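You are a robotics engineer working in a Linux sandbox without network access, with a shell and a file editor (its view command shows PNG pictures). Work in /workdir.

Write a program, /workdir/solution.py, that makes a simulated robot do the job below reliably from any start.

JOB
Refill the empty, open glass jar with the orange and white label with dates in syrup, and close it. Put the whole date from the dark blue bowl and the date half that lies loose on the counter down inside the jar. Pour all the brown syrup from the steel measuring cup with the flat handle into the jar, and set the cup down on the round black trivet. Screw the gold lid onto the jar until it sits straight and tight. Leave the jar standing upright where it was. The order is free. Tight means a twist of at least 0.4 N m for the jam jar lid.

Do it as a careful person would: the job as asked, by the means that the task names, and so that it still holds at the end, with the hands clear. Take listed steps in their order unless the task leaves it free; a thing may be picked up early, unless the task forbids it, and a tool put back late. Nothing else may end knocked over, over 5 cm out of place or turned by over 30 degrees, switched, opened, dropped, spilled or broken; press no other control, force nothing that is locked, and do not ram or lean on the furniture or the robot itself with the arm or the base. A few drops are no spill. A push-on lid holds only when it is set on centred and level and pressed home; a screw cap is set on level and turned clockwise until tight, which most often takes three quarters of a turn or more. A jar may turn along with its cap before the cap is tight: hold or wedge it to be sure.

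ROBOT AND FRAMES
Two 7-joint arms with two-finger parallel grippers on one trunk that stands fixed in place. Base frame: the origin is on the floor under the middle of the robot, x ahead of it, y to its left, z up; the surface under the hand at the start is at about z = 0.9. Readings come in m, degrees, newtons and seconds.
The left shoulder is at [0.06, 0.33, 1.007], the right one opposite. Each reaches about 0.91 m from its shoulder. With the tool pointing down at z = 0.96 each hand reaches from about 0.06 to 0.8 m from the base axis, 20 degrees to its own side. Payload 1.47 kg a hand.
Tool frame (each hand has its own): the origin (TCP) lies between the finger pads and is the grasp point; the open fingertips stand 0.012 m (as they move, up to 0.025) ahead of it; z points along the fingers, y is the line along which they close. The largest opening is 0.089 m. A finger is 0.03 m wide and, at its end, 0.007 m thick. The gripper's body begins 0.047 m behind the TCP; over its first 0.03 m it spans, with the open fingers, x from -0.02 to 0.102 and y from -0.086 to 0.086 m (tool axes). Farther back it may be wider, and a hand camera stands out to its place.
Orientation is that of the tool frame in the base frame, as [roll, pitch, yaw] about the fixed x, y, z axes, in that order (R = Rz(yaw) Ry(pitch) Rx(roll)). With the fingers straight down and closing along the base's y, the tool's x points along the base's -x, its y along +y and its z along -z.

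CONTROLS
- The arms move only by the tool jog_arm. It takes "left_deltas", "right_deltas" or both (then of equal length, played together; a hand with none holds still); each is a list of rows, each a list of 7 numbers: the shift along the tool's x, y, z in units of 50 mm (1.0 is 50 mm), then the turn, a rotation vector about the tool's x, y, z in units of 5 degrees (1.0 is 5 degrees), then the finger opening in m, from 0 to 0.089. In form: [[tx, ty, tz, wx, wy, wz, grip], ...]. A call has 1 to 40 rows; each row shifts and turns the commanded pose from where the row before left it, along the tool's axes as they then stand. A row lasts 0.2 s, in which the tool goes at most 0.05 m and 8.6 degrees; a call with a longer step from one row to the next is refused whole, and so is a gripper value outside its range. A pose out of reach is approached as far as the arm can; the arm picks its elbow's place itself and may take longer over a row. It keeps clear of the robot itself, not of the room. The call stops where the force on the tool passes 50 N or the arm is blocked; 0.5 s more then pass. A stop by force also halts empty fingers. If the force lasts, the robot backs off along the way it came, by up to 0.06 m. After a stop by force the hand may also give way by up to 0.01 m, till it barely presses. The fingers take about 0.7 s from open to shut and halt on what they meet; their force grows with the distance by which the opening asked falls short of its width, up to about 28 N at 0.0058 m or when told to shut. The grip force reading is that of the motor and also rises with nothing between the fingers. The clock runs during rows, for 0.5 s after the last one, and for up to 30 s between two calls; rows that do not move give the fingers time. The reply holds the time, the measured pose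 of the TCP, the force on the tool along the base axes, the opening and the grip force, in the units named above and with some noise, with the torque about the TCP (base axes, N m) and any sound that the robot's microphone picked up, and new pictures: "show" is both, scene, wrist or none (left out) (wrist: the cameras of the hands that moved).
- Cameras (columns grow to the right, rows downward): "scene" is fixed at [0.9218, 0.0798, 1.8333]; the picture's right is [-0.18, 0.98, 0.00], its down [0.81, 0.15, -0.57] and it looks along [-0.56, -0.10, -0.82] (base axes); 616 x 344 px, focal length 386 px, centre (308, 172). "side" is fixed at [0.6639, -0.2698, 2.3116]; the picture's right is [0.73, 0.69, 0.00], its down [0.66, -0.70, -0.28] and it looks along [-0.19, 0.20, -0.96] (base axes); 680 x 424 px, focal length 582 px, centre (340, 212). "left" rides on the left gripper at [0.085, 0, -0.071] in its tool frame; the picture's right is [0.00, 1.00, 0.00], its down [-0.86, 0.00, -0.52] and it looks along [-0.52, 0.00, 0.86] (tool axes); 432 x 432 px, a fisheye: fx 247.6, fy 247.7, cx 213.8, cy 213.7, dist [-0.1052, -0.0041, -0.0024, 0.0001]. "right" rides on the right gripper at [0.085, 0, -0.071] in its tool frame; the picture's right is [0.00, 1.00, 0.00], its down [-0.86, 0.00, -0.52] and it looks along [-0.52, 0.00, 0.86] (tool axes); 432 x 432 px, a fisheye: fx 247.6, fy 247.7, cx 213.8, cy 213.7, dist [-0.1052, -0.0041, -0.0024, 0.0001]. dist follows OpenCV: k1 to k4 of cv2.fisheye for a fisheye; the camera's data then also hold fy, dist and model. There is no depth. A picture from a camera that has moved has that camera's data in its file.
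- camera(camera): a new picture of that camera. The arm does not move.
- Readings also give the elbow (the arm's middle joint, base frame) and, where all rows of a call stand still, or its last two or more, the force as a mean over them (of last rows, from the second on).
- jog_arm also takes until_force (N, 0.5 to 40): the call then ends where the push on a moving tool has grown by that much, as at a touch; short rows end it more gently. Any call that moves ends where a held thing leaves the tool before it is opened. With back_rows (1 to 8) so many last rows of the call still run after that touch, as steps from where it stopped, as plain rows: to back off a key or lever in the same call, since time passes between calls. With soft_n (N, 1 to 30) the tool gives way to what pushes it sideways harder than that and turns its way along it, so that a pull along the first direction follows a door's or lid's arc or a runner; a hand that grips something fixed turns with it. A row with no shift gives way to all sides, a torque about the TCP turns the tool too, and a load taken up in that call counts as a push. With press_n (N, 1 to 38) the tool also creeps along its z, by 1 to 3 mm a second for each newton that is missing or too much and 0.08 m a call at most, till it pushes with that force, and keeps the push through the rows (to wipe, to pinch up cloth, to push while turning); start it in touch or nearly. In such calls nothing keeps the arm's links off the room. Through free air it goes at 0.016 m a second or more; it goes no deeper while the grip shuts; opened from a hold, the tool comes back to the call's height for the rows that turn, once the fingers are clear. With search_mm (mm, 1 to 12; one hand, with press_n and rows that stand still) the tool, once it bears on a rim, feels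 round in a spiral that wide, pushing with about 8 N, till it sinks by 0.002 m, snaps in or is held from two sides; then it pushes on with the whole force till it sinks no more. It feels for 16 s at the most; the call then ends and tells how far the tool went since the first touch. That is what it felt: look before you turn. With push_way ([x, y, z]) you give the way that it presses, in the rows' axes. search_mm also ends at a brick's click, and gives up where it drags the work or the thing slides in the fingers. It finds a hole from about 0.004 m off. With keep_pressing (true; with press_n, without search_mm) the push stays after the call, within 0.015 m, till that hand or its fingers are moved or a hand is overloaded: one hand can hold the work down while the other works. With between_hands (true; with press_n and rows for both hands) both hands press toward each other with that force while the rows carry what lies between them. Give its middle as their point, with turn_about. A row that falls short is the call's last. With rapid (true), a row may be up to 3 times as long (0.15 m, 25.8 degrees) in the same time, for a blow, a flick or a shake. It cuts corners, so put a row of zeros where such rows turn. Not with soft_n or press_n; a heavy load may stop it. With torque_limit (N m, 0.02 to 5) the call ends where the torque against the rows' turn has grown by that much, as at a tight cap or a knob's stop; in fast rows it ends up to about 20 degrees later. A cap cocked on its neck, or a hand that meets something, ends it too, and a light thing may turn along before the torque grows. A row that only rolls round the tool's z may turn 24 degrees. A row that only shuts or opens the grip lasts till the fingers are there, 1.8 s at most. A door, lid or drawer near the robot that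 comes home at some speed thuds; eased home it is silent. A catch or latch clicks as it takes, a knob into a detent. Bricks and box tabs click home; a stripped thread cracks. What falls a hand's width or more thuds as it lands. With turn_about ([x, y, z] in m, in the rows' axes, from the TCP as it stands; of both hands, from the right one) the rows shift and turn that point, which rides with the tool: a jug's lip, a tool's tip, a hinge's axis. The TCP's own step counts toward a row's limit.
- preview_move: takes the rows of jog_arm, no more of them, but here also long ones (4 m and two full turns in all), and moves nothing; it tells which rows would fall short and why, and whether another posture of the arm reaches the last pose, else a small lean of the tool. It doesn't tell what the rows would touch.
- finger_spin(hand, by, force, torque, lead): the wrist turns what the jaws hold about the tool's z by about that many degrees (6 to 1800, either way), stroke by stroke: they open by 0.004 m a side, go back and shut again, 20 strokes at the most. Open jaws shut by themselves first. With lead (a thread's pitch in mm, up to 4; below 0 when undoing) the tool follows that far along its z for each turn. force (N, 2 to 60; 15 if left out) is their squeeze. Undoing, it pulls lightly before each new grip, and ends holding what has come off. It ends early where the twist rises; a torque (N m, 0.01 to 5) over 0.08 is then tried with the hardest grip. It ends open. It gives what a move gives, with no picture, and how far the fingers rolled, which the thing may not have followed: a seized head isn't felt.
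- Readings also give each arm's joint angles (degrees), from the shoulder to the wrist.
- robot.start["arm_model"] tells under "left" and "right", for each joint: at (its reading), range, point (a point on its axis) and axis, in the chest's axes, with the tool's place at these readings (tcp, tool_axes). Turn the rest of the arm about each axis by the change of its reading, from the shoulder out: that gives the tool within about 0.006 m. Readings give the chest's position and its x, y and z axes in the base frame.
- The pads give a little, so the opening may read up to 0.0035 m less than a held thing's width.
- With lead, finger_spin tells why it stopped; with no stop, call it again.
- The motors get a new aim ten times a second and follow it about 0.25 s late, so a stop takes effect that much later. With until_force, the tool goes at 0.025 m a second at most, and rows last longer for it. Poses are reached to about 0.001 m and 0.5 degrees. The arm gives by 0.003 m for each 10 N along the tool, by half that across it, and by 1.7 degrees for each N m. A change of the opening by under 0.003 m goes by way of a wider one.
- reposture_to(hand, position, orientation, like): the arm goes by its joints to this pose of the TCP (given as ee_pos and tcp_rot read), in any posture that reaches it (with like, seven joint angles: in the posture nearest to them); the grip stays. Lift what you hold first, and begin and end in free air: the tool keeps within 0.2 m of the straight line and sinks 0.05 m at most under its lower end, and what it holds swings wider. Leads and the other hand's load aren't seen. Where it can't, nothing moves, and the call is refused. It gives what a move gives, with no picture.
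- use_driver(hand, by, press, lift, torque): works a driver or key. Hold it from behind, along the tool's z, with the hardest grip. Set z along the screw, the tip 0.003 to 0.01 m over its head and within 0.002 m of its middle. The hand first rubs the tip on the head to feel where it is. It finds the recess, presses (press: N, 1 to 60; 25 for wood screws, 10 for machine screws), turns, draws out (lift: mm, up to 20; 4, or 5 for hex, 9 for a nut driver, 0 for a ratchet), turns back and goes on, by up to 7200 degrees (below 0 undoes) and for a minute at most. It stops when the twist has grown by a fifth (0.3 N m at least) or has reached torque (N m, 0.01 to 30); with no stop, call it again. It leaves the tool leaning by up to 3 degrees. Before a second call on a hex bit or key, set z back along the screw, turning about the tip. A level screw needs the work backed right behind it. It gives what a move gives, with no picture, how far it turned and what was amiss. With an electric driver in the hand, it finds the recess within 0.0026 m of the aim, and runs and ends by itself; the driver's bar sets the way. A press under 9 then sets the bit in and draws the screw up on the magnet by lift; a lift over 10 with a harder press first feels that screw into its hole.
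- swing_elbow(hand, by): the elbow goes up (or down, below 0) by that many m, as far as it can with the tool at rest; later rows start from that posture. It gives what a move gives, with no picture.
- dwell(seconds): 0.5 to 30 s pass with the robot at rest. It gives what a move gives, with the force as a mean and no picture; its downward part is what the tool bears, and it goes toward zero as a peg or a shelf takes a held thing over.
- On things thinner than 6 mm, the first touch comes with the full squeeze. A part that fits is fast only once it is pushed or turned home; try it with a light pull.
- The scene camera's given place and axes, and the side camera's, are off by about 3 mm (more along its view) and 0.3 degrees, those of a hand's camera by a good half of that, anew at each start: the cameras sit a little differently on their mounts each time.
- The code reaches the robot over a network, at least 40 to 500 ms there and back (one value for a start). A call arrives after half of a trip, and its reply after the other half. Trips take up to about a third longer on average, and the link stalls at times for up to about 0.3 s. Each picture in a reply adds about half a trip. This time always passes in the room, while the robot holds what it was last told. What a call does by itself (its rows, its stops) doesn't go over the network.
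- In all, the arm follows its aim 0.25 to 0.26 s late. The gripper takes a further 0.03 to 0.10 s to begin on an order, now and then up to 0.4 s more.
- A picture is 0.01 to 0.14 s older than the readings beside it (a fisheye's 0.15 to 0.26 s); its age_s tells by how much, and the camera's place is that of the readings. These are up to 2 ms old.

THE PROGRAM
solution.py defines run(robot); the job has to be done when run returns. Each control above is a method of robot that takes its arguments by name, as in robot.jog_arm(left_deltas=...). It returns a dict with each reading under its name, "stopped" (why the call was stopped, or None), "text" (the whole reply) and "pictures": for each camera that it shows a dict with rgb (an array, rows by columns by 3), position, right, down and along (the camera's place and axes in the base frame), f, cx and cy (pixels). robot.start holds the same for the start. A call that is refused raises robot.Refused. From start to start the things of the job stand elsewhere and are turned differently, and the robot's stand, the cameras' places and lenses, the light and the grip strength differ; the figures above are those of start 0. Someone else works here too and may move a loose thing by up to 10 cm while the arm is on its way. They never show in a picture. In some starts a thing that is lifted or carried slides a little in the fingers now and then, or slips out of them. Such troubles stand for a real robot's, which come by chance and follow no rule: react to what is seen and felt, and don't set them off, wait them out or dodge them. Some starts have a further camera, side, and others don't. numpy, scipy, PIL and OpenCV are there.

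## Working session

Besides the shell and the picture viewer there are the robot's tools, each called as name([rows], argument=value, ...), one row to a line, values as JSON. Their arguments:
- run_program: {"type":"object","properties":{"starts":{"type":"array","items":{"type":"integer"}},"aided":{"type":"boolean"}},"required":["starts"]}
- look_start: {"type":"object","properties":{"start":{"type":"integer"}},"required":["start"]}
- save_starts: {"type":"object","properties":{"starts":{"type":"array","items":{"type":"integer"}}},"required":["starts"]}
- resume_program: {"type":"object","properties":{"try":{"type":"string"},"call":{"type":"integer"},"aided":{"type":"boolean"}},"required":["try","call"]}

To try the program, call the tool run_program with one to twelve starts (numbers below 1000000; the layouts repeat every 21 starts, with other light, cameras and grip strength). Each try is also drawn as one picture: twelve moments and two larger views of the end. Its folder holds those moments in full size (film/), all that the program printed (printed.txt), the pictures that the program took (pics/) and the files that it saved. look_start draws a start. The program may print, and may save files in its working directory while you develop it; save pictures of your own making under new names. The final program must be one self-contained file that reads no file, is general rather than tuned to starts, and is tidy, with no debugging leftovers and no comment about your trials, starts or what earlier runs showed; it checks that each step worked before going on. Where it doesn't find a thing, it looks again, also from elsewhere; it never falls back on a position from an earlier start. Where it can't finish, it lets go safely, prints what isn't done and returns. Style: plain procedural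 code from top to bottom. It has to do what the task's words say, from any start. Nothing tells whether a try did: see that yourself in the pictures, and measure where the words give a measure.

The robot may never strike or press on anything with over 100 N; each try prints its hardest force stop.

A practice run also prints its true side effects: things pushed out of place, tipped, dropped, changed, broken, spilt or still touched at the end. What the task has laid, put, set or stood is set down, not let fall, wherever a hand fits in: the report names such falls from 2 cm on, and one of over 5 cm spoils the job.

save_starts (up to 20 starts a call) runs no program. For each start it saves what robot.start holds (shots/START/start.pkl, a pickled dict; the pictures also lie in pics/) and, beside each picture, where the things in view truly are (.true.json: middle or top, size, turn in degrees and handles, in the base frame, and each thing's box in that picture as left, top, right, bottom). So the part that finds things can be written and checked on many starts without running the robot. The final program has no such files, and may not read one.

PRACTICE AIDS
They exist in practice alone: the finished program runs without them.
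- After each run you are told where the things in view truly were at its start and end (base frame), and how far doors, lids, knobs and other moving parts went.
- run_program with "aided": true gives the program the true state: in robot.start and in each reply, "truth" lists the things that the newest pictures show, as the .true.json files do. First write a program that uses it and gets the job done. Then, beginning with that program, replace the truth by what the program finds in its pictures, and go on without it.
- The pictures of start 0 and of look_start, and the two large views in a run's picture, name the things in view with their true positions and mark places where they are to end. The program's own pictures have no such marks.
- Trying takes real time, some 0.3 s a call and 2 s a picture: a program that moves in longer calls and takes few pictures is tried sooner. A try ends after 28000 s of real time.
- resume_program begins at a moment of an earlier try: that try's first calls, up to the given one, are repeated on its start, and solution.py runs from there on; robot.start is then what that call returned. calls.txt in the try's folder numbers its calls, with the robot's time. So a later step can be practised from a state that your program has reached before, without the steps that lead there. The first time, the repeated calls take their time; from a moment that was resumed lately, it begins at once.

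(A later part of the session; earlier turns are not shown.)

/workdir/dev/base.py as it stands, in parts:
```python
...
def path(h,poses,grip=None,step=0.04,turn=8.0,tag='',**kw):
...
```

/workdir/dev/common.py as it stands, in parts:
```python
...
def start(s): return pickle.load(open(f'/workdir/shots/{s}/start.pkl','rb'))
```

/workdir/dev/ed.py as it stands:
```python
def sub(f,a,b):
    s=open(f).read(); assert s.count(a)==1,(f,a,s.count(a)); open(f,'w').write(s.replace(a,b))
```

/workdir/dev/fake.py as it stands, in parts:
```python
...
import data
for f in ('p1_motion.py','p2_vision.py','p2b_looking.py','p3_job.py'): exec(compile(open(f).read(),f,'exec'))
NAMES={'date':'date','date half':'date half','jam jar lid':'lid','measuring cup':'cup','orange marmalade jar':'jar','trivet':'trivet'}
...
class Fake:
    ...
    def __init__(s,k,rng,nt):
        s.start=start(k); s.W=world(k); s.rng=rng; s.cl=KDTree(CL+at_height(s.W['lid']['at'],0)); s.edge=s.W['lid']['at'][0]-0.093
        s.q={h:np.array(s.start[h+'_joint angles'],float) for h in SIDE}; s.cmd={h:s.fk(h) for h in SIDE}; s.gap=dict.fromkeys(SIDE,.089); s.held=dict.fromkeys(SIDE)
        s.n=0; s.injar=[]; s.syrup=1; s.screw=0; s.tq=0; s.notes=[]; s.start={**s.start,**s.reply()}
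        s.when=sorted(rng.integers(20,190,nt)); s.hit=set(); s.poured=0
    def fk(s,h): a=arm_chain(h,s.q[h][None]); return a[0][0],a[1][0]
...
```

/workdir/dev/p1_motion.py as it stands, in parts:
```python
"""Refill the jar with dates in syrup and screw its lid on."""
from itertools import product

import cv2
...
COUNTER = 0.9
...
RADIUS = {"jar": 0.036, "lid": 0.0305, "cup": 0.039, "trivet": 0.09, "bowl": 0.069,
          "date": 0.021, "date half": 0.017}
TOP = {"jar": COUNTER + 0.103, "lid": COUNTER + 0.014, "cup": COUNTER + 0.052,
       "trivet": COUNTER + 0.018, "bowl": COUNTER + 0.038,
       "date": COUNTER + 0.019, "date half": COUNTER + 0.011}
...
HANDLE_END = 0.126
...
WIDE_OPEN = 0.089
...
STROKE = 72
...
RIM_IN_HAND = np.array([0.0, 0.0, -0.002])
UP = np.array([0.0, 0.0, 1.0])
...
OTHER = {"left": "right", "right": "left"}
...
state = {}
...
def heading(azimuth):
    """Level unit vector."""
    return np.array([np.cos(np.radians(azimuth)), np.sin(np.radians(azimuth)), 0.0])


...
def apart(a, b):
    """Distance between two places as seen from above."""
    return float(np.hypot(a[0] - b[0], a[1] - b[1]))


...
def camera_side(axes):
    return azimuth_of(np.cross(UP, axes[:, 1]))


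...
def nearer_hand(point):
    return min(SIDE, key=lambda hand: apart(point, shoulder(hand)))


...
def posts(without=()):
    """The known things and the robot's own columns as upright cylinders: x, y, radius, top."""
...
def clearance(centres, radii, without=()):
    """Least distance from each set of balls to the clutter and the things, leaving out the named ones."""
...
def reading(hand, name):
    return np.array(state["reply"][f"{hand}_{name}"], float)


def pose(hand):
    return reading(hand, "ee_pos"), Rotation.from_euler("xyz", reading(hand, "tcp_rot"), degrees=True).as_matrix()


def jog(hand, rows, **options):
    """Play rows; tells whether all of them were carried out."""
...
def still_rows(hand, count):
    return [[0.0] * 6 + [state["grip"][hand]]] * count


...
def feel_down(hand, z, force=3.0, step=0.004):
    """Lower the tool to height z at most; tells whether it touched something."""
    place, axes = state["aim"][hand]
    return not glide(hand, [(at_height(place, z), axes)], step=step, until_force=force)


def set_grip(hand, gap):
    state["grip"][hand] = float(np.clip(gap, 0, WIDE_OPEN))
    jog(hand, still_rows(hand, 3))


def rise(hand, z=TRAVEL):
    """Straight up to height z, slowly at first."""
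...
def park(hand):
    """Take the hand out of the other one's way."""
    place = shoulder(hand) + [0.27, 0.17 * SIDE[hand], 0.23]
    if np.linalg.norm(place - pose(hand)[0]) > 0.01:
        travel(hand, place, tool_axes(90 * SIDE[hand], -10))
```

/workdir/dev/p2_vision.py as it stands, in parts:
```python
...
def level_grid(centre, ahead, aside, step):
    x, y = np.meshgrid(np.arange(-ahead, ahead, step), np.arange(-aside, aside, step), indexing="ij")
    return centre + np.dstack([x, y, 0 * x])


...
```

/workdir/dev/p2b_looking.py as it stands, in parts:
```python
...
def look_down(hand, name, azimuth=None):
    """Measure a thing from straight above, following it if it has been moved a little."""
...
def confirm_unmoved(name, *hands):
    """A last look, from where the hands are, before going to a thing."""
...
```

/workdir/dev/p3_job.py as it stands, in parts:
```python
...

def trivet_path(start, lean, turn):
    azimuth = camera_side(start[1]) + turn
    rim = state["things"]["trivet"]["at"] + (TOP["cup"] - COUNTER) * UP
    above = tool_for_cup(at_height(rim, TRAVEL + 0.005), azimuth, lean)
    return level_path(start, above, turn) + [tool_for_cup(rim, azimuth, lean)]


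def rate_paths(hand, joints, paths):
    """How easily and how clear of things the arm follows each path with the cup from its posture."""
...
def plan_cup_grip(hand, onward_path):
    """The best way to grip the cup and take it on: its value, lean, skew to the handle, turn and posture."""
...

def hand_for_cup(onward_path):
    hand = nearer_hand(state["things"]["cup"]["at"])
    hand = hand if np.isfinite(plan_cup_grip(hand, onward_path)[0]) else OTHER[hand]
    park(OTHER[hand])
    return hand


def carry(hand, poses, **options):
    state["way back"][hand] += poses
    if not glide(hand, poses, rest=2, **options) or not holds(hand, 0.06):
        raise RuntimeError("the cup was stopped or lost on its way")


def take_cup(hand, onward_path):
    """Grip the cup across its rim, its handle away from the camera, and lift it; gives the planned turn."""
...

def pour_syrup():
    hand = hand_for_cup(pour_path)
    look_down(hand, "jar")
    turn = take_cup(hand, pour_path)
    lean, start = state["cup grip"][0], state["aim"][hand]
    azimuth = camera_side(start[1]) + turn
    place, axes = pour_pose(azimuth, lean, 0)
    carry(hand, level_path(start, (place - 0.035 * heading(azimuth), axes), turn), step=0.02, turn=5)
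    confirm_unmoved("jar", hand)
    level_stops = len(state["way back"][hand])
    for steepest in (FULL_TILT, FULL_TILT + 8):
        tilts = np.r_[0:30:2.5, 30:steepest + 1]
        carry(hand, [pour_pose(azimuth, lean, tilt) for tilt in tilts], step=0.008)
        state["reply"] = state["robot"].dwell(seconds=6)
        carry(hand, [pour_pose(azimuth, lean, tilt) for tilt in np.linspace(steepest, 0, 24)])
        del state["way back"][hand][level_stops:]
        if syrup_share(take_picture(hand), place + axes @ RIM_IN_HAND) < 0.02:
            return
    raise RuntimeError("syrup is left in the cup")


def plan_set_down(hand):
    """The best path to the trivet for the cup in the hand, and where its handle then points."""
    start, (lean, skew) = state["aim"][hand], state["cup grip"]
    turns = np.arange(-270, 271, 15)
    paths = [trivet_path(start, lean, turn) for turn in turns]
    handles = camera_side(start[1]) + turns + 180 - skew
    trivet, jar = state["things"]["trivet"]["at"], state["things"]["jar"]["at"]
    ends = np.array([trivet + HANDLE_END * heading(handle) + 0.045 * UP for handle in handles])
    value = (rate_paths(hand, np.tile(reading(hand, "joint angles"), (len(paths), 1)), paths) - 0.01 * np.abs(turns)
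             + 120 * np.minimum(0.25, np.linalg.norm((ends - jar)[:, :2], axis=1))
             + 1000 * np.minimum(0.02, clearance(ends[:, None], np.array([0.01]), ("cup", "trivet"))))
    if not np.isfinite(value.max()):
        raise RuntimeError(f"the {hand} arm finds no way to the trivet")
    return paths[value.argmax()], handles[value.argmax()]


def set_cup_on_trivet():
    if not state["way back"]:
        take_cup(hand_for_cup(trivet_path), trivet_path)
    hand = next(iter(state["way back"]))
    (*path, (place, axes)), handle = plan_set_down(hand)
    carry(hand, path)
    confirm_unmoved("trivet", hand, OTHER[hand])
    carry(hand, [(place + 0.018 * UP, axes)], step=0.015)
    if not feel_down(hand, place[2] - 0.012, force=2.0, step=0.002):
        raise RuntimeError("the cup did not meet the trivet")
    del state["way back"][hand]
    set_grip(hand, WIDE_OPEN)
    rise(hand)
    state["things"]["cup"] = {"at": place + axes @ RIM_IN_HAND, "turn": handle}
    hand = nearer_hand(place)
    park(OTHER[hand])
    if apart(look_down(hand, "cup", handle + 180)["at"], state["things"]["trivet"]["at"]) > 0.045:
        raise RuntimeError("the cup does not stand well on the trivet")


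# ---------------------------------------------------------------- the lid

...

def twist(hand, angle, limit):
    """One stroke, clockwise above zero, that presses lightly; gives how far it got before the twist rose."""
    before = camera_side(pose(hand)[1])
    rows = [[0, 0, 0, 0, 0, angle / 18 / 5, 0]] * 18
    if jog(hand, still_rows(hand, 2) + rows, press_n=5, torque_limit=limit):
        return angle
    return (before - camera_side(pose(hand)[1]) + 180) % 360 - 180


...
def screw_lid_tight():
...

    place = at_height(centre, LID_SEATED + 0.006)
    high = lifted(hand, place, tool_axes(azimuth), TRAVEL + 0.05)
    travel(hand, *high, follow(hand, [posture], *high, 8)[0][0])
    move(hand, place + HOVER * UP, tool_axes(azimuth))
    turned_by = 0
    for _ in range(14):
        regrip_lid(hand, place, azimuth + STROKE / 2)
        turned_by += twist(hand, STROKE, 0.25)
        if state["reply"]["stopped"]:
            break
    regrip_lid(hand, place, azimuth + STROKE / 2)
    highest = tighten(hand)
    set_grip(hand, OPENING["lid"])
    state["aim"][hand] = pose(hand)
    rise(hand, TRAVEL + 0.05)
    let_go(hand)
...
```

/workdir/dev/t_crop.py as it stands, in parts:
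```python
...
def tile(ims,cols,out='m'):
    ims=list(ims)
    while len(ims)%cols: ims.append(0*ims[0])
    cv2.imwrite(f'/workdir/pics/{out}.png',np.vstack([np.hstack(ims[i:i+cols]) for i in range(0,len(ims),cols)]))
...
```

```bash
cd /workdir/dev; python3 - <<'E'
from ed import sub
f='p3_job.py'
sub('p1_motion.py','from itertools import product\n','from functools import partial\nfrom itertools import product\n')
sub(f,'''def trivet_path(start, lean, turn):
    azimuth = camera_side(start[1]) + turn
    rim = state["things"]["trivet"]["at"] + (TOP["cup"] - COUNTER) * UP
''','''def stand_path(stand, start, lean, turn):
    azimuth = camera_side(start[1]) + turn
    rim = stand + (TOP["cup"] - COUNTER) * UP
''')
s=open(f).read()
a=s.index('def hand_for_cup'); b=s.index('def carry(')
s=s[:a]+s[b:]
a=s.index('def pour_syrup'); b=s.index('def plan_set_down'); c=s.index('# ---------------------------------------------------------------- the lid')
pour=s[a:b]
s=s[:a]+'''def carry_over(hand, stand):
    """Carry the cup above a place, with its handle clear of other things; gives where the handle points."""
    start, (lean, skew) = state["aim"][hand], state["cup grip"]
    turns = np.arange(-270, 271, 15)
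    paths = [stand_path(stand, start, lean, turn) for turn in turns]
    handles = camera_side(start[1]) + turns + 180 - skew
    ends = np.array([stand + HANDLE_END * heading(handle) + 0.045 * UP for handle in handles])
    value = (rate_paths(hand, np.tile(reading(hand, "joint angles"), (len(paths), 1)), paths) - 0.01 * np.abs(turns)
             + 120 * np.minimum(0.25, np.linalg.norm((ends - state["things"]["jar"]["at"])[:, :2], axis=1))
             + 1000 * np.minimum(0.02, clearance(ends[:, None], np.array([0.01]), ("cup", "trivet"))))
    if not np.isfinite(value.max()):
        raise RuntimeError(f"the {hand} arm finds no way to set the cup down")
    carry(hand, paths[value.argmax()][:-1])
    return handles[value.argmax()]


def set_cup_down(hand, stand, handle):
    rim = stand + (TOP["cup"] - COUNTER) * UP
    axes = state["aim"][hand][1]
    place = rim - axes @ RIM_IN_HAND
    carry(hand, [(place + 0.018 * UP, axes)], step=0.015)
    if not feel_down(hand, place[2] - 0.012, force=2.0, step=0.002):
        raise RuntimeError("the cup met nothing to stand on")
    del state["way back"][hand]
    set_grip(hand, WIDE_OPEN)
    rise(hand)
    state["things"]["cup"] = {"at": rim, "turn": handle}


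def hand_for_cup(onward_path):
    """The hand that can take the cup along such a path. If neither can, the cup goes to a free spot between them."""
    nearer = nearer_hand(state["things"]["cup"]["at"])
    for hand in (nearer, OTHER[nearer]):
        if np.isfinite(plan_cup_grip(hand, onward_path)[0]):
            park(OTHER[hand])
            return hand
    spots = level_grid(np.array([state["front edge"] + 0.17, 0.0, COUNTER]), 0.1, 0.2, 0.02).reshape(-1, 1, 3)
    spot = spots[clearance(spots, np.zeros(1), ("cup",)).argmax(), 0]
    park(OTHER[nearer])
    take_cup(nearer, partial(stand_path, spot))
    set_cup_down(nearer, spot, carry_over(nearer, spot))
    raise RuntimeError("the cup first had to be brought within better reach")


'''+pour+'''def set_cup_on_trivet():
    trivet = state["things"]["trivet"]["at"]
    if not state["way back"]:
        to_trivet = partial(stand_path, trivet)
        take_cup(hand_for_cup(to_trivet), to_trivet)
    hand = next(iter(state["way back"]))
    handle = carry_over(hand, trivet)
    confirm_unmoved("trivet", hand, OTHER[hand])
    set_cup_down(hand, trivet, handle)
    hand = nearer_hand(trivet)
    park(OTHER[hand])
    if apart(look_down(hand, "cup", handle + 180)["at"], trivet) > 0.03:
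        raise RuntimeError("the cup does not stand well on the trivet")


'''+s[c:]
open(f,'w').write(s)
sub(f,'''def twist(hand, angle, limit):
    """One stroke, clockwise above zero, that presses lightly; gives how far it got before the twist rose."""
    before = camera_side(pose(hand)[1])
    rows = [[0, 0, 0, 0, 0, angle / 18 / 5, 0]] * 18
    if jog(hand, still_rows(hand, 2) + rows, press_n=5, torque_limit=limit):
        return angle
''','''def twist(hand):
    """One clockwise stroke that presses lightly; gives how far it got before the lid was snug."""
    before = camera_side(pose(hand)[1])
    rows = [[0, 0, 0, 0, 0, STROKE / 18 / 5, 0]] * 18
    if jog(hand, still_rows(hand, 2) + rows, press_n=5, torque_limit=0.25):
        return STROKE
''')
sub(f,'twist(hand, STROKE, 0.25)','twist(hand)')
E
export OMP_NUM_THREADS=1 OPENBLAS_NUM_THREADS=1; python3 fake.py 201 1 3 | cut -c1-600; python3 fake.py 139 1 1 | cut -c1-600; python3 fake.py 11 1 0; cat surv.txt
```

```text
ok  201 11 22s ['42:move lid [-0.05 -0.04]', '71:move trivet [0.04 0.05]', '188:move trivet [ 0.09 -0.02]']  ['At 108 s: the trivet is not where it was.', 'At 154 s: the cup first had to be brought within better reach.', 'At 192 s: the trivet is not where it was.']
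BAD 139 6 22s ['97:move trivet [0.04 0.02]']  ['At 108 s: the trivet is not where it was.', 'At 154 s: the cup first had to be brought within better reach.', 'At 195 s: the cup first had to be brought within better reach.', 'At 236 s: the cup first had to be brought within better reach.', 'At 277 s: the cup first had to be brought within better reach.', 'Not done: setting the cup on the trivet, screwing the lid on.']
ok  11 11 11s []  []
```

```bash
cd /workdir/dev; python3 - <<'E'
from ed import sub
f='p3_job.py'
sub(f,'''0.1, 0.2, 0.02).reshape(-1, 1, 3)
    spot = spots[clearance(spots, np.zeros(1), ("cup",)).argmax(), 0]
''','''0.1, 0.2, 0.02).reshape(-1, 3)
    room = clearance(spots[:, None], np.zeros(1), ("cup",))
    spot = spots[np.argmax(np.minimum(room, 0.08) - 0.2 * np.abs(spots[:, 1]))]
''')
E
export OMP_NUM_THREADS=1 OPENBLAS_NUM_THREADS=1; python3 fake.py 201 1 3 | cut -c1-600; python3 fake.py 139 1 1 | cut -c1-600
python3 - <<'E'
from ed import sub
sub('fake.py',"        s.when=sorted(","""        if len(sys.argv)>4:
            sh=s.W['lid']['at']-[.34,-.1,0]; sh[2]=0
            while True:
                for n,box in dict(jar=(.32,.5,-.22,.1),cup=(.32,.5,-.42,-.24),trivet=(.32,.51,.06,.32),**{'date half':(.27,.52,-.12,.3)}).items():
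                    s.W[n]=dict(at=np.array([rng.uniform(*box[:2]),rng.uniform(*box[2:]),TOP[n]])+sh,turn=rng.uniform(-180,180))
                state['things']=s.W
                if all((np.linalg.norm(posts((n,))[:,:2]-s.W[n]['at'][:2],axis=1)-posts((n,))[:,2]).min()>RADIUS[n]+.035 for n in ('jar','trivet','date half','lid')): break
            s.notes.append({n:[*s.W[n]['at'][:2].round(2).tolist(),round(s.W[n]['turn'])] for n in ('jar','cup','trivet','lid')})
        s.when=sorted(""")
E
timeout 500 python3 fake.py 300 40 0 random > f0.txt 2>&1; grep -c '^ok' f0.txt; grep -v '^ok.*\[\]$' f0.txt | cut -c1-420; cat surv.txt
```

```text
ok  201 11 22s ['42:move lid [-0.05 -0.04]', '71:move trivet [0.04 0.05]', '188:move trivet [ 0.09 -0.02]']  ['At 108 s: the trivet is not where it was.', 'At 154 s: the cup first had to be brought within better reach.', 'At 191 s: the trivet is not where it was.']
ok  139 6 19s ['97:move trivet [0.04 0.02]']  ['At 108 s: the trivet is not where it was.', 'At 154 s: the cup first had to be brought within better reach.']
39
BAD 309 5 10s [{'jar': [0.31, -0.15, 174], 'cup': [0.38, -0.33, 46], 'trivet': [0.37, 0.19, 177], 'lid': [0.29, -0.05, -90]}] ['187:arms', '188:arms'] []
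ok  319 16 10s [{'jar': [0.38, -0.04, 79], 'cup': [0.3, -0.4, 140], 'trivet': [0.39, 0.24, -69], 'lid': [0.29, -0.1, -90]}]  ['At 106 s: the right arm finds no way to set the cup down.']
22.54730248451233
bowl      6        31 true [0.63 0.65 0.69] 027_3168 020 false [0.19 0.21 0.29] 027_3166 020 [0.86 0.14] wrong 0
cup       6        31 true [0.37 0.41 0.49] 019_4 020 false [0.07 0.1  0.1 ] 024_15 077 [0.4  0.26] wrong 0
date      6        28 true [0.79 0.97 1.02] 024_13 148 false [0.17 0.35 0.75] 024_15 148 [0.44 0.08] wrong 0
date half 6        25 true [0.4  0.43 0.51] 024_13 020 false [0.18 0.19 0.21] 024_11 020 [0.42 0.13] wrong 0
jar       6        31 true [0.26 0.27 0.32] 019_9 020 false [0.16 0.19 0.2 ] 027_3152 020 [ 0.34 -0.17] wrong 0
lid       6        31 true [0.58 0.6  0.65] 027_3161 131 false [0.11 0.13 0.21] 027_3166 020 [0.83 0.34] wrong 0
trivet    6        31 true [0.61 0.64 0.69] 027_3155 020 false [0.18 0.2  0.23] 019_10 020 [0.31 0.19] wrong 0
```

```bash
cd /workdir; ls dev; cat dev/build.sh; wc -l dev/p*.py
```

```text
aid.py
base.py
build.sh
cam.py
clutter.npy
common.py
data.py
e1.py
e10.py
e11.py
e12.py
e13.py
e2.py
e3.py
e4.py
e5.py
e6.py
e7.py
e8.py
e9.py
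ed.py
f0.txt
f1.txt
fake.py
kin.py
lg.sh
mont.py
old
p1_motion.py
p2_vision.py
p2b_looking.py
p3_job.py
stub.py
surv.txt
t_col.py
t_crop.py
t_crop2.py
t_crop3.py
t_err.py
t_f1.py
t_f2.py
t_height.py
t_held.py
t_held2.py
t_held3.py
t_inhand.py
t_injar.py
t_lean.py
t_near.py
t_ortho.py
t_plan.py
t_plan2.py
t_plan3.py
t_ring.py
t_ring2.py
t_show.py
t_surv.py
t_vis.py
t_vis2.py
t_why.py
wrap.py
#!/bin/bash
# build.sh stub|spy|final [mode]
cd /workdir/dev
case $1 in
 stub) cat p1_motion.py p2b_looking.py p3_job.py aid.py stub.py wrap.py | sed "s/MODE_HERE/$2/" > ../solution.py;;
 spy) cat p1_motion.py p2_vision.py p2b_looking.py p3_job.py aid.py wrap.py | sed "s/MODE_HERE/$2/" > ../solution.py;;
 final) cat p1_motion.py p2_vision.py p2b_looking.py p3_job.py > ../solution.py;;
esac
python3 -m py_compile ../solution.py; wc -l ../solution.py
  355 dev/p1_motion.py
  219 dev/p2_vision.py
   99 dev/p2b_looking.py
  557 dev/p3_job.py
 1230 total
```

```bash
cd /workdir/dev; cat p1_motion.py
```

```text
"""Refill the jar with dates in syrup and screw its lid on."""
from functools import partial
from itertools import product

import cv2
import numpy as np
from scipy import ndimage
from scipy.optimize import minimize
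from scipy.spatial import KDTree
from scipy.spatial.transform import Rotation

# Lengths are in metres and angles in degrees; heights are in the base frame.
COUNTER = 0.9
TRAVEL = COUNTER + 0.175
RADIUS = {"jar": 0.036, "lid": 0.0305, "cup": 0.039, "trivet": 0.09, "bowl": 0.069,
          "date": 0.021, "date half": 0.017}
TOP = {"jar": COUNTER + 0.103, "lid": COUNTER + 0.014, "cup": COUNTER + 0.052,
       "trivet": COUNTER + 0.018, "bowl": COUNTER + 0.038,
       "date": COUNTER + 0.019, "date half": COUNTER + 0.011}
WIDEST_BELOW_TOP = {"date": 0.009, "date half": 0.002}
LID_SEATED = TOP["jar"] + 0.007
BOWL_FLOOR = COUNTER + 0.006
HANDLE_END = 0.126
DATES = ("date", "date half")
MAY_CARRY = {"trivet": ("cup", "lid") + DATES, "bowl": ("date",), "jar": ("lid",)}
# Seen from above: the outline's half length and half width, a colour, and the radii between which it shows.
OUTLINE = {"trivet": (0.089, 0.089, "grey", 0.08, 0.088), "bowl": (0.069, 0.069, "blue", 0.038, 0.062),
           "cup": (0.039, 0.039, "grey", 0.031, 0.037), "lid": (0.03, 0.03, "gold", 0.0, 0.027),
           "jar": (0.0255, 0.0255, "brown", 0.0, 0.036), "jar's foot": (0.035, 0.035, "brown", 0.0, 0.036),
           "date": (0.021, 0.012, "dark red", 0.0, 0.01), "date half": (0.017, 0.012, "brown", 0.0, 0.011)}
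LEAST_LIKENESS = {"trivet": 0.3, "bowl": 0.35, "cup": 0.2, "lid": 0.3, "jar": 0.18, "date": 0.3, "date half": 0.25}

WIDE_OPEN = 0.089
OPENING = {"date": 0.038, "date half": 0.038, "lid": 0.076, "cup": WIDE_OPEN}
HOVER = 0.035
LID_BELOW_TCP = 0.008
HOLD_LEAN = 76
FULL_TILT = 112
STROKE = 72
TIGHT = 0.4
CAMERA_IN_HAND = np.array([0.085, 0.0, -0.071])
RIM_IN_HAND = np.array([0.0, 0.0, -0.002])
UP = np.array([0.0, 0.0, 1.0])
SIDE = {"left": 1.0, "right": -1.0}
OTHER = {"left": "right", "right": "left"}

# Balls (x, y, z, radius in the tool frame) that cover the hand behind its fingers.
HAND_BALLS = np.array([
    [0, 0.03, -0.068, 0.026], [0, -0.03, -0.068, 0.026], [0, 0.02, -0.11, 0.035],
    [0, -0.02, -0.11, 0.035], [0, 0, -0.16, 0.05], [0, 0, -0.21, 0.042], [0, 0, -0.26, 0.044],
    [0.094, 0, -0.084, 0.021], [0.06, 0, -0.106, 0.012],
    [-0.043, 0, -0.088, 0.017], [-0.043, 0, -0.108, 0.017]])

state = {}


# ---------------------------------------------------------------- geometry

def heading(azimuth):
    """Level unit vector."""
    return np.array([np.cos(np.radians(azimuth)), np.sin(np.radians(azimuth)), 0.0])


def azimuth_of(vector):
    return float(np.degrees(np.arctan2(vector[1], vector[0])))


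def at_height(point, z):
    return np.array([point[0], point[1], z])


def apart(a, b):
    """Distance between two places as seen from above."""
    return float(np.hypot(a[0] - b[0], a[1] - b[1]))


def turned(axis, angle):
    return Rotation.from_rotvec(np.radians(angle) * np.asarray(axis, float)).as_matrix()


def tool_axes(azimuth, lean=0.0):
    """Fingers down, the camera's side toward azimuth, the fingers swung toward that side by lean."""
    side = heading(azimuth)
    return np.column_stack([side, np.cross(-UP, side), -UP]) @ turned([0, 1, 0], lean)


def camera_side(axes):
    return azimuth_of(np.cross(UP, axes[:, 1]))


def tip_ahead(gap):
    """How far the fingertips stand ahead of the TCP."""
    return float(np.interp(gap, [0.025, 0.045, 0.061, 0.075, 0.089], [0.025, 0.0237, 0.0212, 0.0177, 0.0125]))


# ---------------------------------------------------------------- arm model and planning

def shoulder(hand):
    start = state["robot"].start
    return np.array(start["chest position"]) + start["arm_model"][hand]["point"][0]


def outward(hand, point):
    return azimuth_of(at_height(point, 0) - shoulder(hand))


def nearer_hand(point):
    return min(SIDE, key=lambda hand: apart(point, shoulder(hand)))


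def arm_chain(hand, joints):
    """TCP, tool axes, joint points and joint axes for each row of joint angles."""
    start = state["robot"].start
    model = start["arm_model"][hand]
    turn = np.tile(np.transpose(start["chest axes"]), (len(joints), 1, 1))
    shift = np.tile(start["chest position"], (len(joints), 1))
    points, axes = [], []
    for i in range(7):
        point = np.array(model["point"][i])
        axis = np.array(model["axis"][i]) / np.linalg.norm(model["axis"][i])
        points.append(turn @ point + shift)
        axes.append(turn @ axis)
        turn = turn @ Rotation.from_rotvec(np.radians(joints[:, i, None] - model["at"][i]) * axis).as_matrix()
        shift = points[-1] - turn @ point
    return (turn @ model["tcp"] + shift, turn @ np.transpose(model["tool_axes"]),
            np.stack(points, 1), np.stack(axes, 1))


def follow(hand, joints, place, axes, rounds=4, free=np.ones(7)):
    """Take each row of joint angles to its pose by the least joint motion; also gives the miss."""
    joints = np.array(joints, float)
    for _ in range(rounds):
        tcp, tool, points, spins = arm_chain(hand, joints)
        error = np.hstack([place - tcp, 0.3 * Rotation.from_matrix(axes @ tool.transpose(0, 2, 1)).as_rotvec()])
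        effect = np.concatenate([np.cross(spins, tcp[:, None] - points), 0.3 * spins], 2) * free[:, None]
        weights = np.linalg.solve(effect.transpose(0, 2, 1) @ effect + 1e-4 * np.eye(6), error[..., None])
        change = np.degrees(effect @ weights)[..., 0]
        joints += change / np.maximum(1, np.abs(change).max(1, keepdims=True) / 25)
    return joints, np.linalg.norm(error, axis=1)


def ease(hand, joints):
    """Degrees left before a joint's end, a stretched elbow or a straight or folded wrist."""
    low, high = np.array(state["robot"].start["arm_model"][hand]["range"]).T
    low[3], high[3], low[5], high[5] = 22.0, 172.0, 5.0, 160.0
    return np.minimum(joints - low, high - joints).min(1)


def postures(hand, poses):
    """Elbow-up postures for each pose, and how easy each is (below zero: out of reach)."""
    seeds = np.array([[-swivel, -5, swivel, 95, wrist, 90, 0]
                      for swivel in (0, -35, 35) for wrist in (0, -110, 110)], float)
    joints = np.tile(seeds, (len(poses), 1))
    places = np.repeat([place for place, _ in poses], len(seeds), 0)
    axes = np.repeat([axes for _, axes in poses], len(seeds), 0)
    joints[:, 0] -= SIDE[hand] * np.array([outward(hand, wrist) for wrist in places - 0.25 * axes[:, :, 2]])
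    _, tool, _, spins = arm_chain(hand, joints)
    roll = Rotation.from_matrix(axes @ tool.transpose(0, 2, 1)).as_quat()
    joints[:, 6] = 2 * np.degrees(np.arctan2((roll[:, :3] * spins[:, 6]).sum(1), roll[:, 3]))
    joints, miss = follow(hand, joints, places, axes, 24, np.array([1, 1, 0, 1, 1, 1, 1.0]))
    joints = (joints + 180) % 360 - 180
    value = np.minimum(ease(hand, joints), 35) * (1 - np.abs(joints[:, 2]) / 350)
    raised = arm_chain(hand, joints)[2][:, 3, 2] > shoulder(hand)[2] + 0.08
    value[(miss > 0.001) | ~raised] = -100
    return joints.reshape(len(poses), -1, 7), value.reshape(len(poses), -1)


def best_postures(hand, poses):
    joints, value = postures(hand, poses)
    return joints[np.arange(len(poses)), value.argmax(1)], value.max(1)


def arm_balls(hand, joints, gap):
    """Centres (one set for each row of joint angles) and radii of balls that cover the arm."""
    fingers = [[x, side * (gap / 2 + y), z + tip_ahead(gap), radius] for side in (-1, 1)
               for x, y, z, radius in ((0.008, 0.004, -0.008, 0.008), (-0.008, 0.004, -0.008, 0.008),
                                       (0, 0.004, -0.035, 0.015), (0, 0.025, -0.075, 0.02))]
    balls = np.vstack([fingers, HAND_BALLS])
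    tcp, tool, points, _ = arm_chain(hand, joints)
    on_hand = tcp[:, None] + balls[:, :3] @ tool.transpose(0, 2, 1)
    forearm = np.linspace(points[:, 5], points[:, 3], 6, axis=1)
    return np.concatenate([on_hand, forearm], 1), np.r_[balls[:, 3], 0.05, np.full(5, 0.075)]


def posts(without=()):
    """The known things and the robot's own columns as upright cylinders: x, y, radius, top."""
    found = [[*shoulder(hand)[:2], 0.075, shoulder(hand)[2] + 0.1] for hand in SIDE] + [[0, 0, 0.05, 2.0]]
    for name, thing in state["things"].items():
        if name in without:
            continue
        found.append([*thing["at"][:2], RADIUS[name], thing["at"][2]])
        if name == "cup":
            found += [[*(thing["at"] + along * heading(thing["turn"]))[:2], 0.015, thing["at"][2]]
                      for along in np.linspace(0.05, HANDLE_END - 0.01, 4)]
    return np.array(found)


def clearance(centres, radii, without=()):
    """Least distance from each set of balls to the clutter and the things, leaving out the named ones."""
    post = posts(without)
    beside = np.linalg.norm(centres[:, :, None, :2] - post[:, :2], axis=3) - post[:, 2]
    above = centres[:, :, None, 2] - post[:, 3]
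    distance = np.where((beside > 0) & (above > 0), np.hypot(beside, above), np.maximum(beside, above))
    clutter = state["clutter"].query(centres, distance_upper_bound=0.15)[0] - 0.007
    return (np.minimum(distance.min(2), clutter) - radii).min(1)


def choose_pose(hand, poses, gap, without=(), costs=0.0, margin=0.0):
    """Of the poses, the one that is easiest to reach and clearest of other things, with its value."""
    joints, value = best_postures(hand, poses)
    _, value_above = best_postures(hand, [(place + HOVER * UP, axes) for place, axes in poses])
    value = np.minimum(value, value_above)
    room = clearance(*arm_balls(hand, joints, gap), without)
    total = np.where((value > 4) & (room > margin), value + 1200 * np.minimum(room, 0.03) - costs, -np.inf)
    return poses[total.argmax()], total.max()


def leaning_out(hand, place, axes, angle):
    """The tool swung away from its shoulder, which lengthens the reach."""
    return turned(np.cross(heading(outward(hand, place)), UP), angle) @ axes


def lifted(hand, place, axes, z=TRAVEL):
    """The pose at height z above another, leaning out as far as the arm needs to reach it."""
    poses = [(at_height(place, z), leaning_out(hand, place, axes, lean)) for lean in range(0, 31, 3)]
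    joints, value = best_postures(hand, poses)
    return poses[np.argmax((value > 0) & (joints[:, 3] > 35))]


# ---------------------------------------------------------------- moving

def reading(hand, name):
    return np.array(state["reply"][f"{hand}_{name}"], float)


def pose(hand):
    return reading(hand, "ee_pos"), Rotation.from_euler("xyz", reading(hand, "tcp_rot"), degrees=True).as_matrix()


def jog(hand, rows, **options):
    """Play rows; tells whether all of them were carried out."""
    for first in range(0, len(rows), 40):
        reply = state["robot"].jog_arm(**{f"{hand}_deltas": rows[first:first + 40]}, **options)
        state["reply"] = reply
        cut_short = bool(reply["stopped"]) or "out of reach" in reply["text"]
        if cut_short or "press_n" in options:
            state["aim"][hand] = pose(hand)
        if cut_short:
            return False
    return True


def still_rows(hand, count):
    return [[0.0] * 6 + [state["grip"][hand]]] * count


def glide(hand, poses, step=0.03, turn=7.0, rest=1, **options):
    """Take the tool through the poses along straight lines; tells whether it got to the last."""
    place, axes = state["aim"][hand]
    rows = []
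    for goal, goal_axes in poses:
        spin = Rotation.from_matrix(axes.T @ goal_axes).as_rotvec()
        count = int(np.ceil(max(np.linalg.norm(goal - place) / step, np.degrees(np.linalg.norm(spin)) / turn, 1)))
        for _ in range(count):
            shift = axes.T @ (goal - place) / count
            rows.append([*(shift / 0.05).tolist(), *(np.degrees(spin) / count / 5).tolist(), state["grip"][hand]])
            axes = axes @ Rotation.from_rotvec(spin / count).as_matrix()
        place = goal
    state["aim"][hand] = (place, axes)
    return jog(hand, rows + still_rows(hand, rest), **options)


def move(hand, place, axes=None, **options):
    """A straight move that has to arrive."""
    axes = state["aim"][hand][1] if axes is None else axes
    if not glide(hand, [(place, axes)], **options):
        raise RuntimeError(f"the {hand} hand did not get where it should")


def move_exactly(hand, place, axes, **options):
    """A straight move, and small ones after it for what the arm is still off by."""
    move(hand, place, axes, rest=2, **options)
    for allowed in (0.0008, 0.0012):
        miss = place - pose(hand)[0]
        if np.linalg.norm(miss) > allowed:
            state["aim"][hand] = (place - 0.8 * miss, axes)
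            move(hand, place, axes, rest=2)


def feel_down(hand, z, force=3.0, step=0.004):
    """Lower the tool to height z at most; tells whether it touched something."""
    place, axes = state["aim"][hand]
    return not glide(hand, [(at_height(place, z), axes)], step=step, until_force=force)


def set_grip(hand, gap):
    state["grip"][hand] = float(np.clip(gap, 0, WIDE_OPEN))
    jog(hand, still_rows(hand, 3))


def rise(hand, z=TRAVEL):
    """Straight up to height z, slowly at first."""
    place, axes = state["aim"][hand]
    if place[2] < z - 0.005:
        first = [(at_height(place, min(z, place[2] + height)), axes) for height in (0.004, 0.014, HOVER)]
        if not glide(hand, first + [lifted(hand, place, axes, z)], step=0.025, turn=4, rest=0):
            raise RuntimeError(f"the {hand} hand was stopped on its way up")


def swing(hand, joints):
    """Go to a posture by the joints; tells whether the arm found a way."""
    tcp, tool, _, _ = arm_chain(hand, joints[None])
    try:
        state["reply"] = state["robot"].reposture_to(
            hand=hand, position=tcp[0].tolist(), like=joints.tolist(),
            orientation=Rotation.from_matrix(tool[0]).as_euler("xyz", degrees=True).tolist())
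    except state["robot"].Refused:
        return False
    state["aim"][hand] = (tcp[0], tool[0])
    if state["reply"]["stopped"]:
        state["aim"][hand] = pose(hand)
        raise RuntimeError(f"the {hand} arm was stopped: {state['reply']['stopped']}")
    return True


def room_on_way(hand, stops):
    """How much room the arm has on its way through some postures, counting no more than it needs."""
    joints = np.concatenate([np.linspace(start, end, 9) for start, end in zip(stops, stops[1:])])
    sag = TRAVEL - arm_chain(hand, joints)[0][:, 2].min()
    return min(clearance(*arm_balls(hand, joints, state["grip"][hand])).min(), 0.035 - sag, 0.02)


def travel(hand, place, axes, joints=None):
    """Go over the things to a pose in free air, and arrive with the elbow up."""
    if joints is None:
        joints, value = (found[0] for found in best_postures(hand, [(place, axes)]))
        if value < 0:
            raise RuntimeError(f"the {hand} hand cannot reach that far")
    rise(hand)
    now = reading(hand, "joint angles")
    tcps, tools, _, _ = arm_chain(hand, np.linspace(now, joints, 3))
    halfway = (tcps[0] + tcps[2]) / 2 + np.outer([0.05, 0.1], UP)
    between, miss = follow(hand, [(now + joints) / 2] * 2, halfway, tools[1], 10)
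    ways = [[now, joints], np.linspace(now, joints, 5)] + [[now, stop, joints] for stop in between[miss < 0.002]]
    for way in sorted(ways, key=lambda stops: -room_on_way(hand, stops)):
        if all(swing(hand, stop) for stop in way[1:]):
            return
    raise RuntimeError(f"the {hand} arm finds no way")


def park(hand):
    """Take the hand out of the other one's way."""
    place = shoulder(hand) + [0.27, 0.17 * SIDE[hand], 0.23]
    if np.linalg.norm(place - pose(hand)[0]) > 0.01:
        travel(hand, place, tool_axes(90 * SIDE[hand], -10))
```

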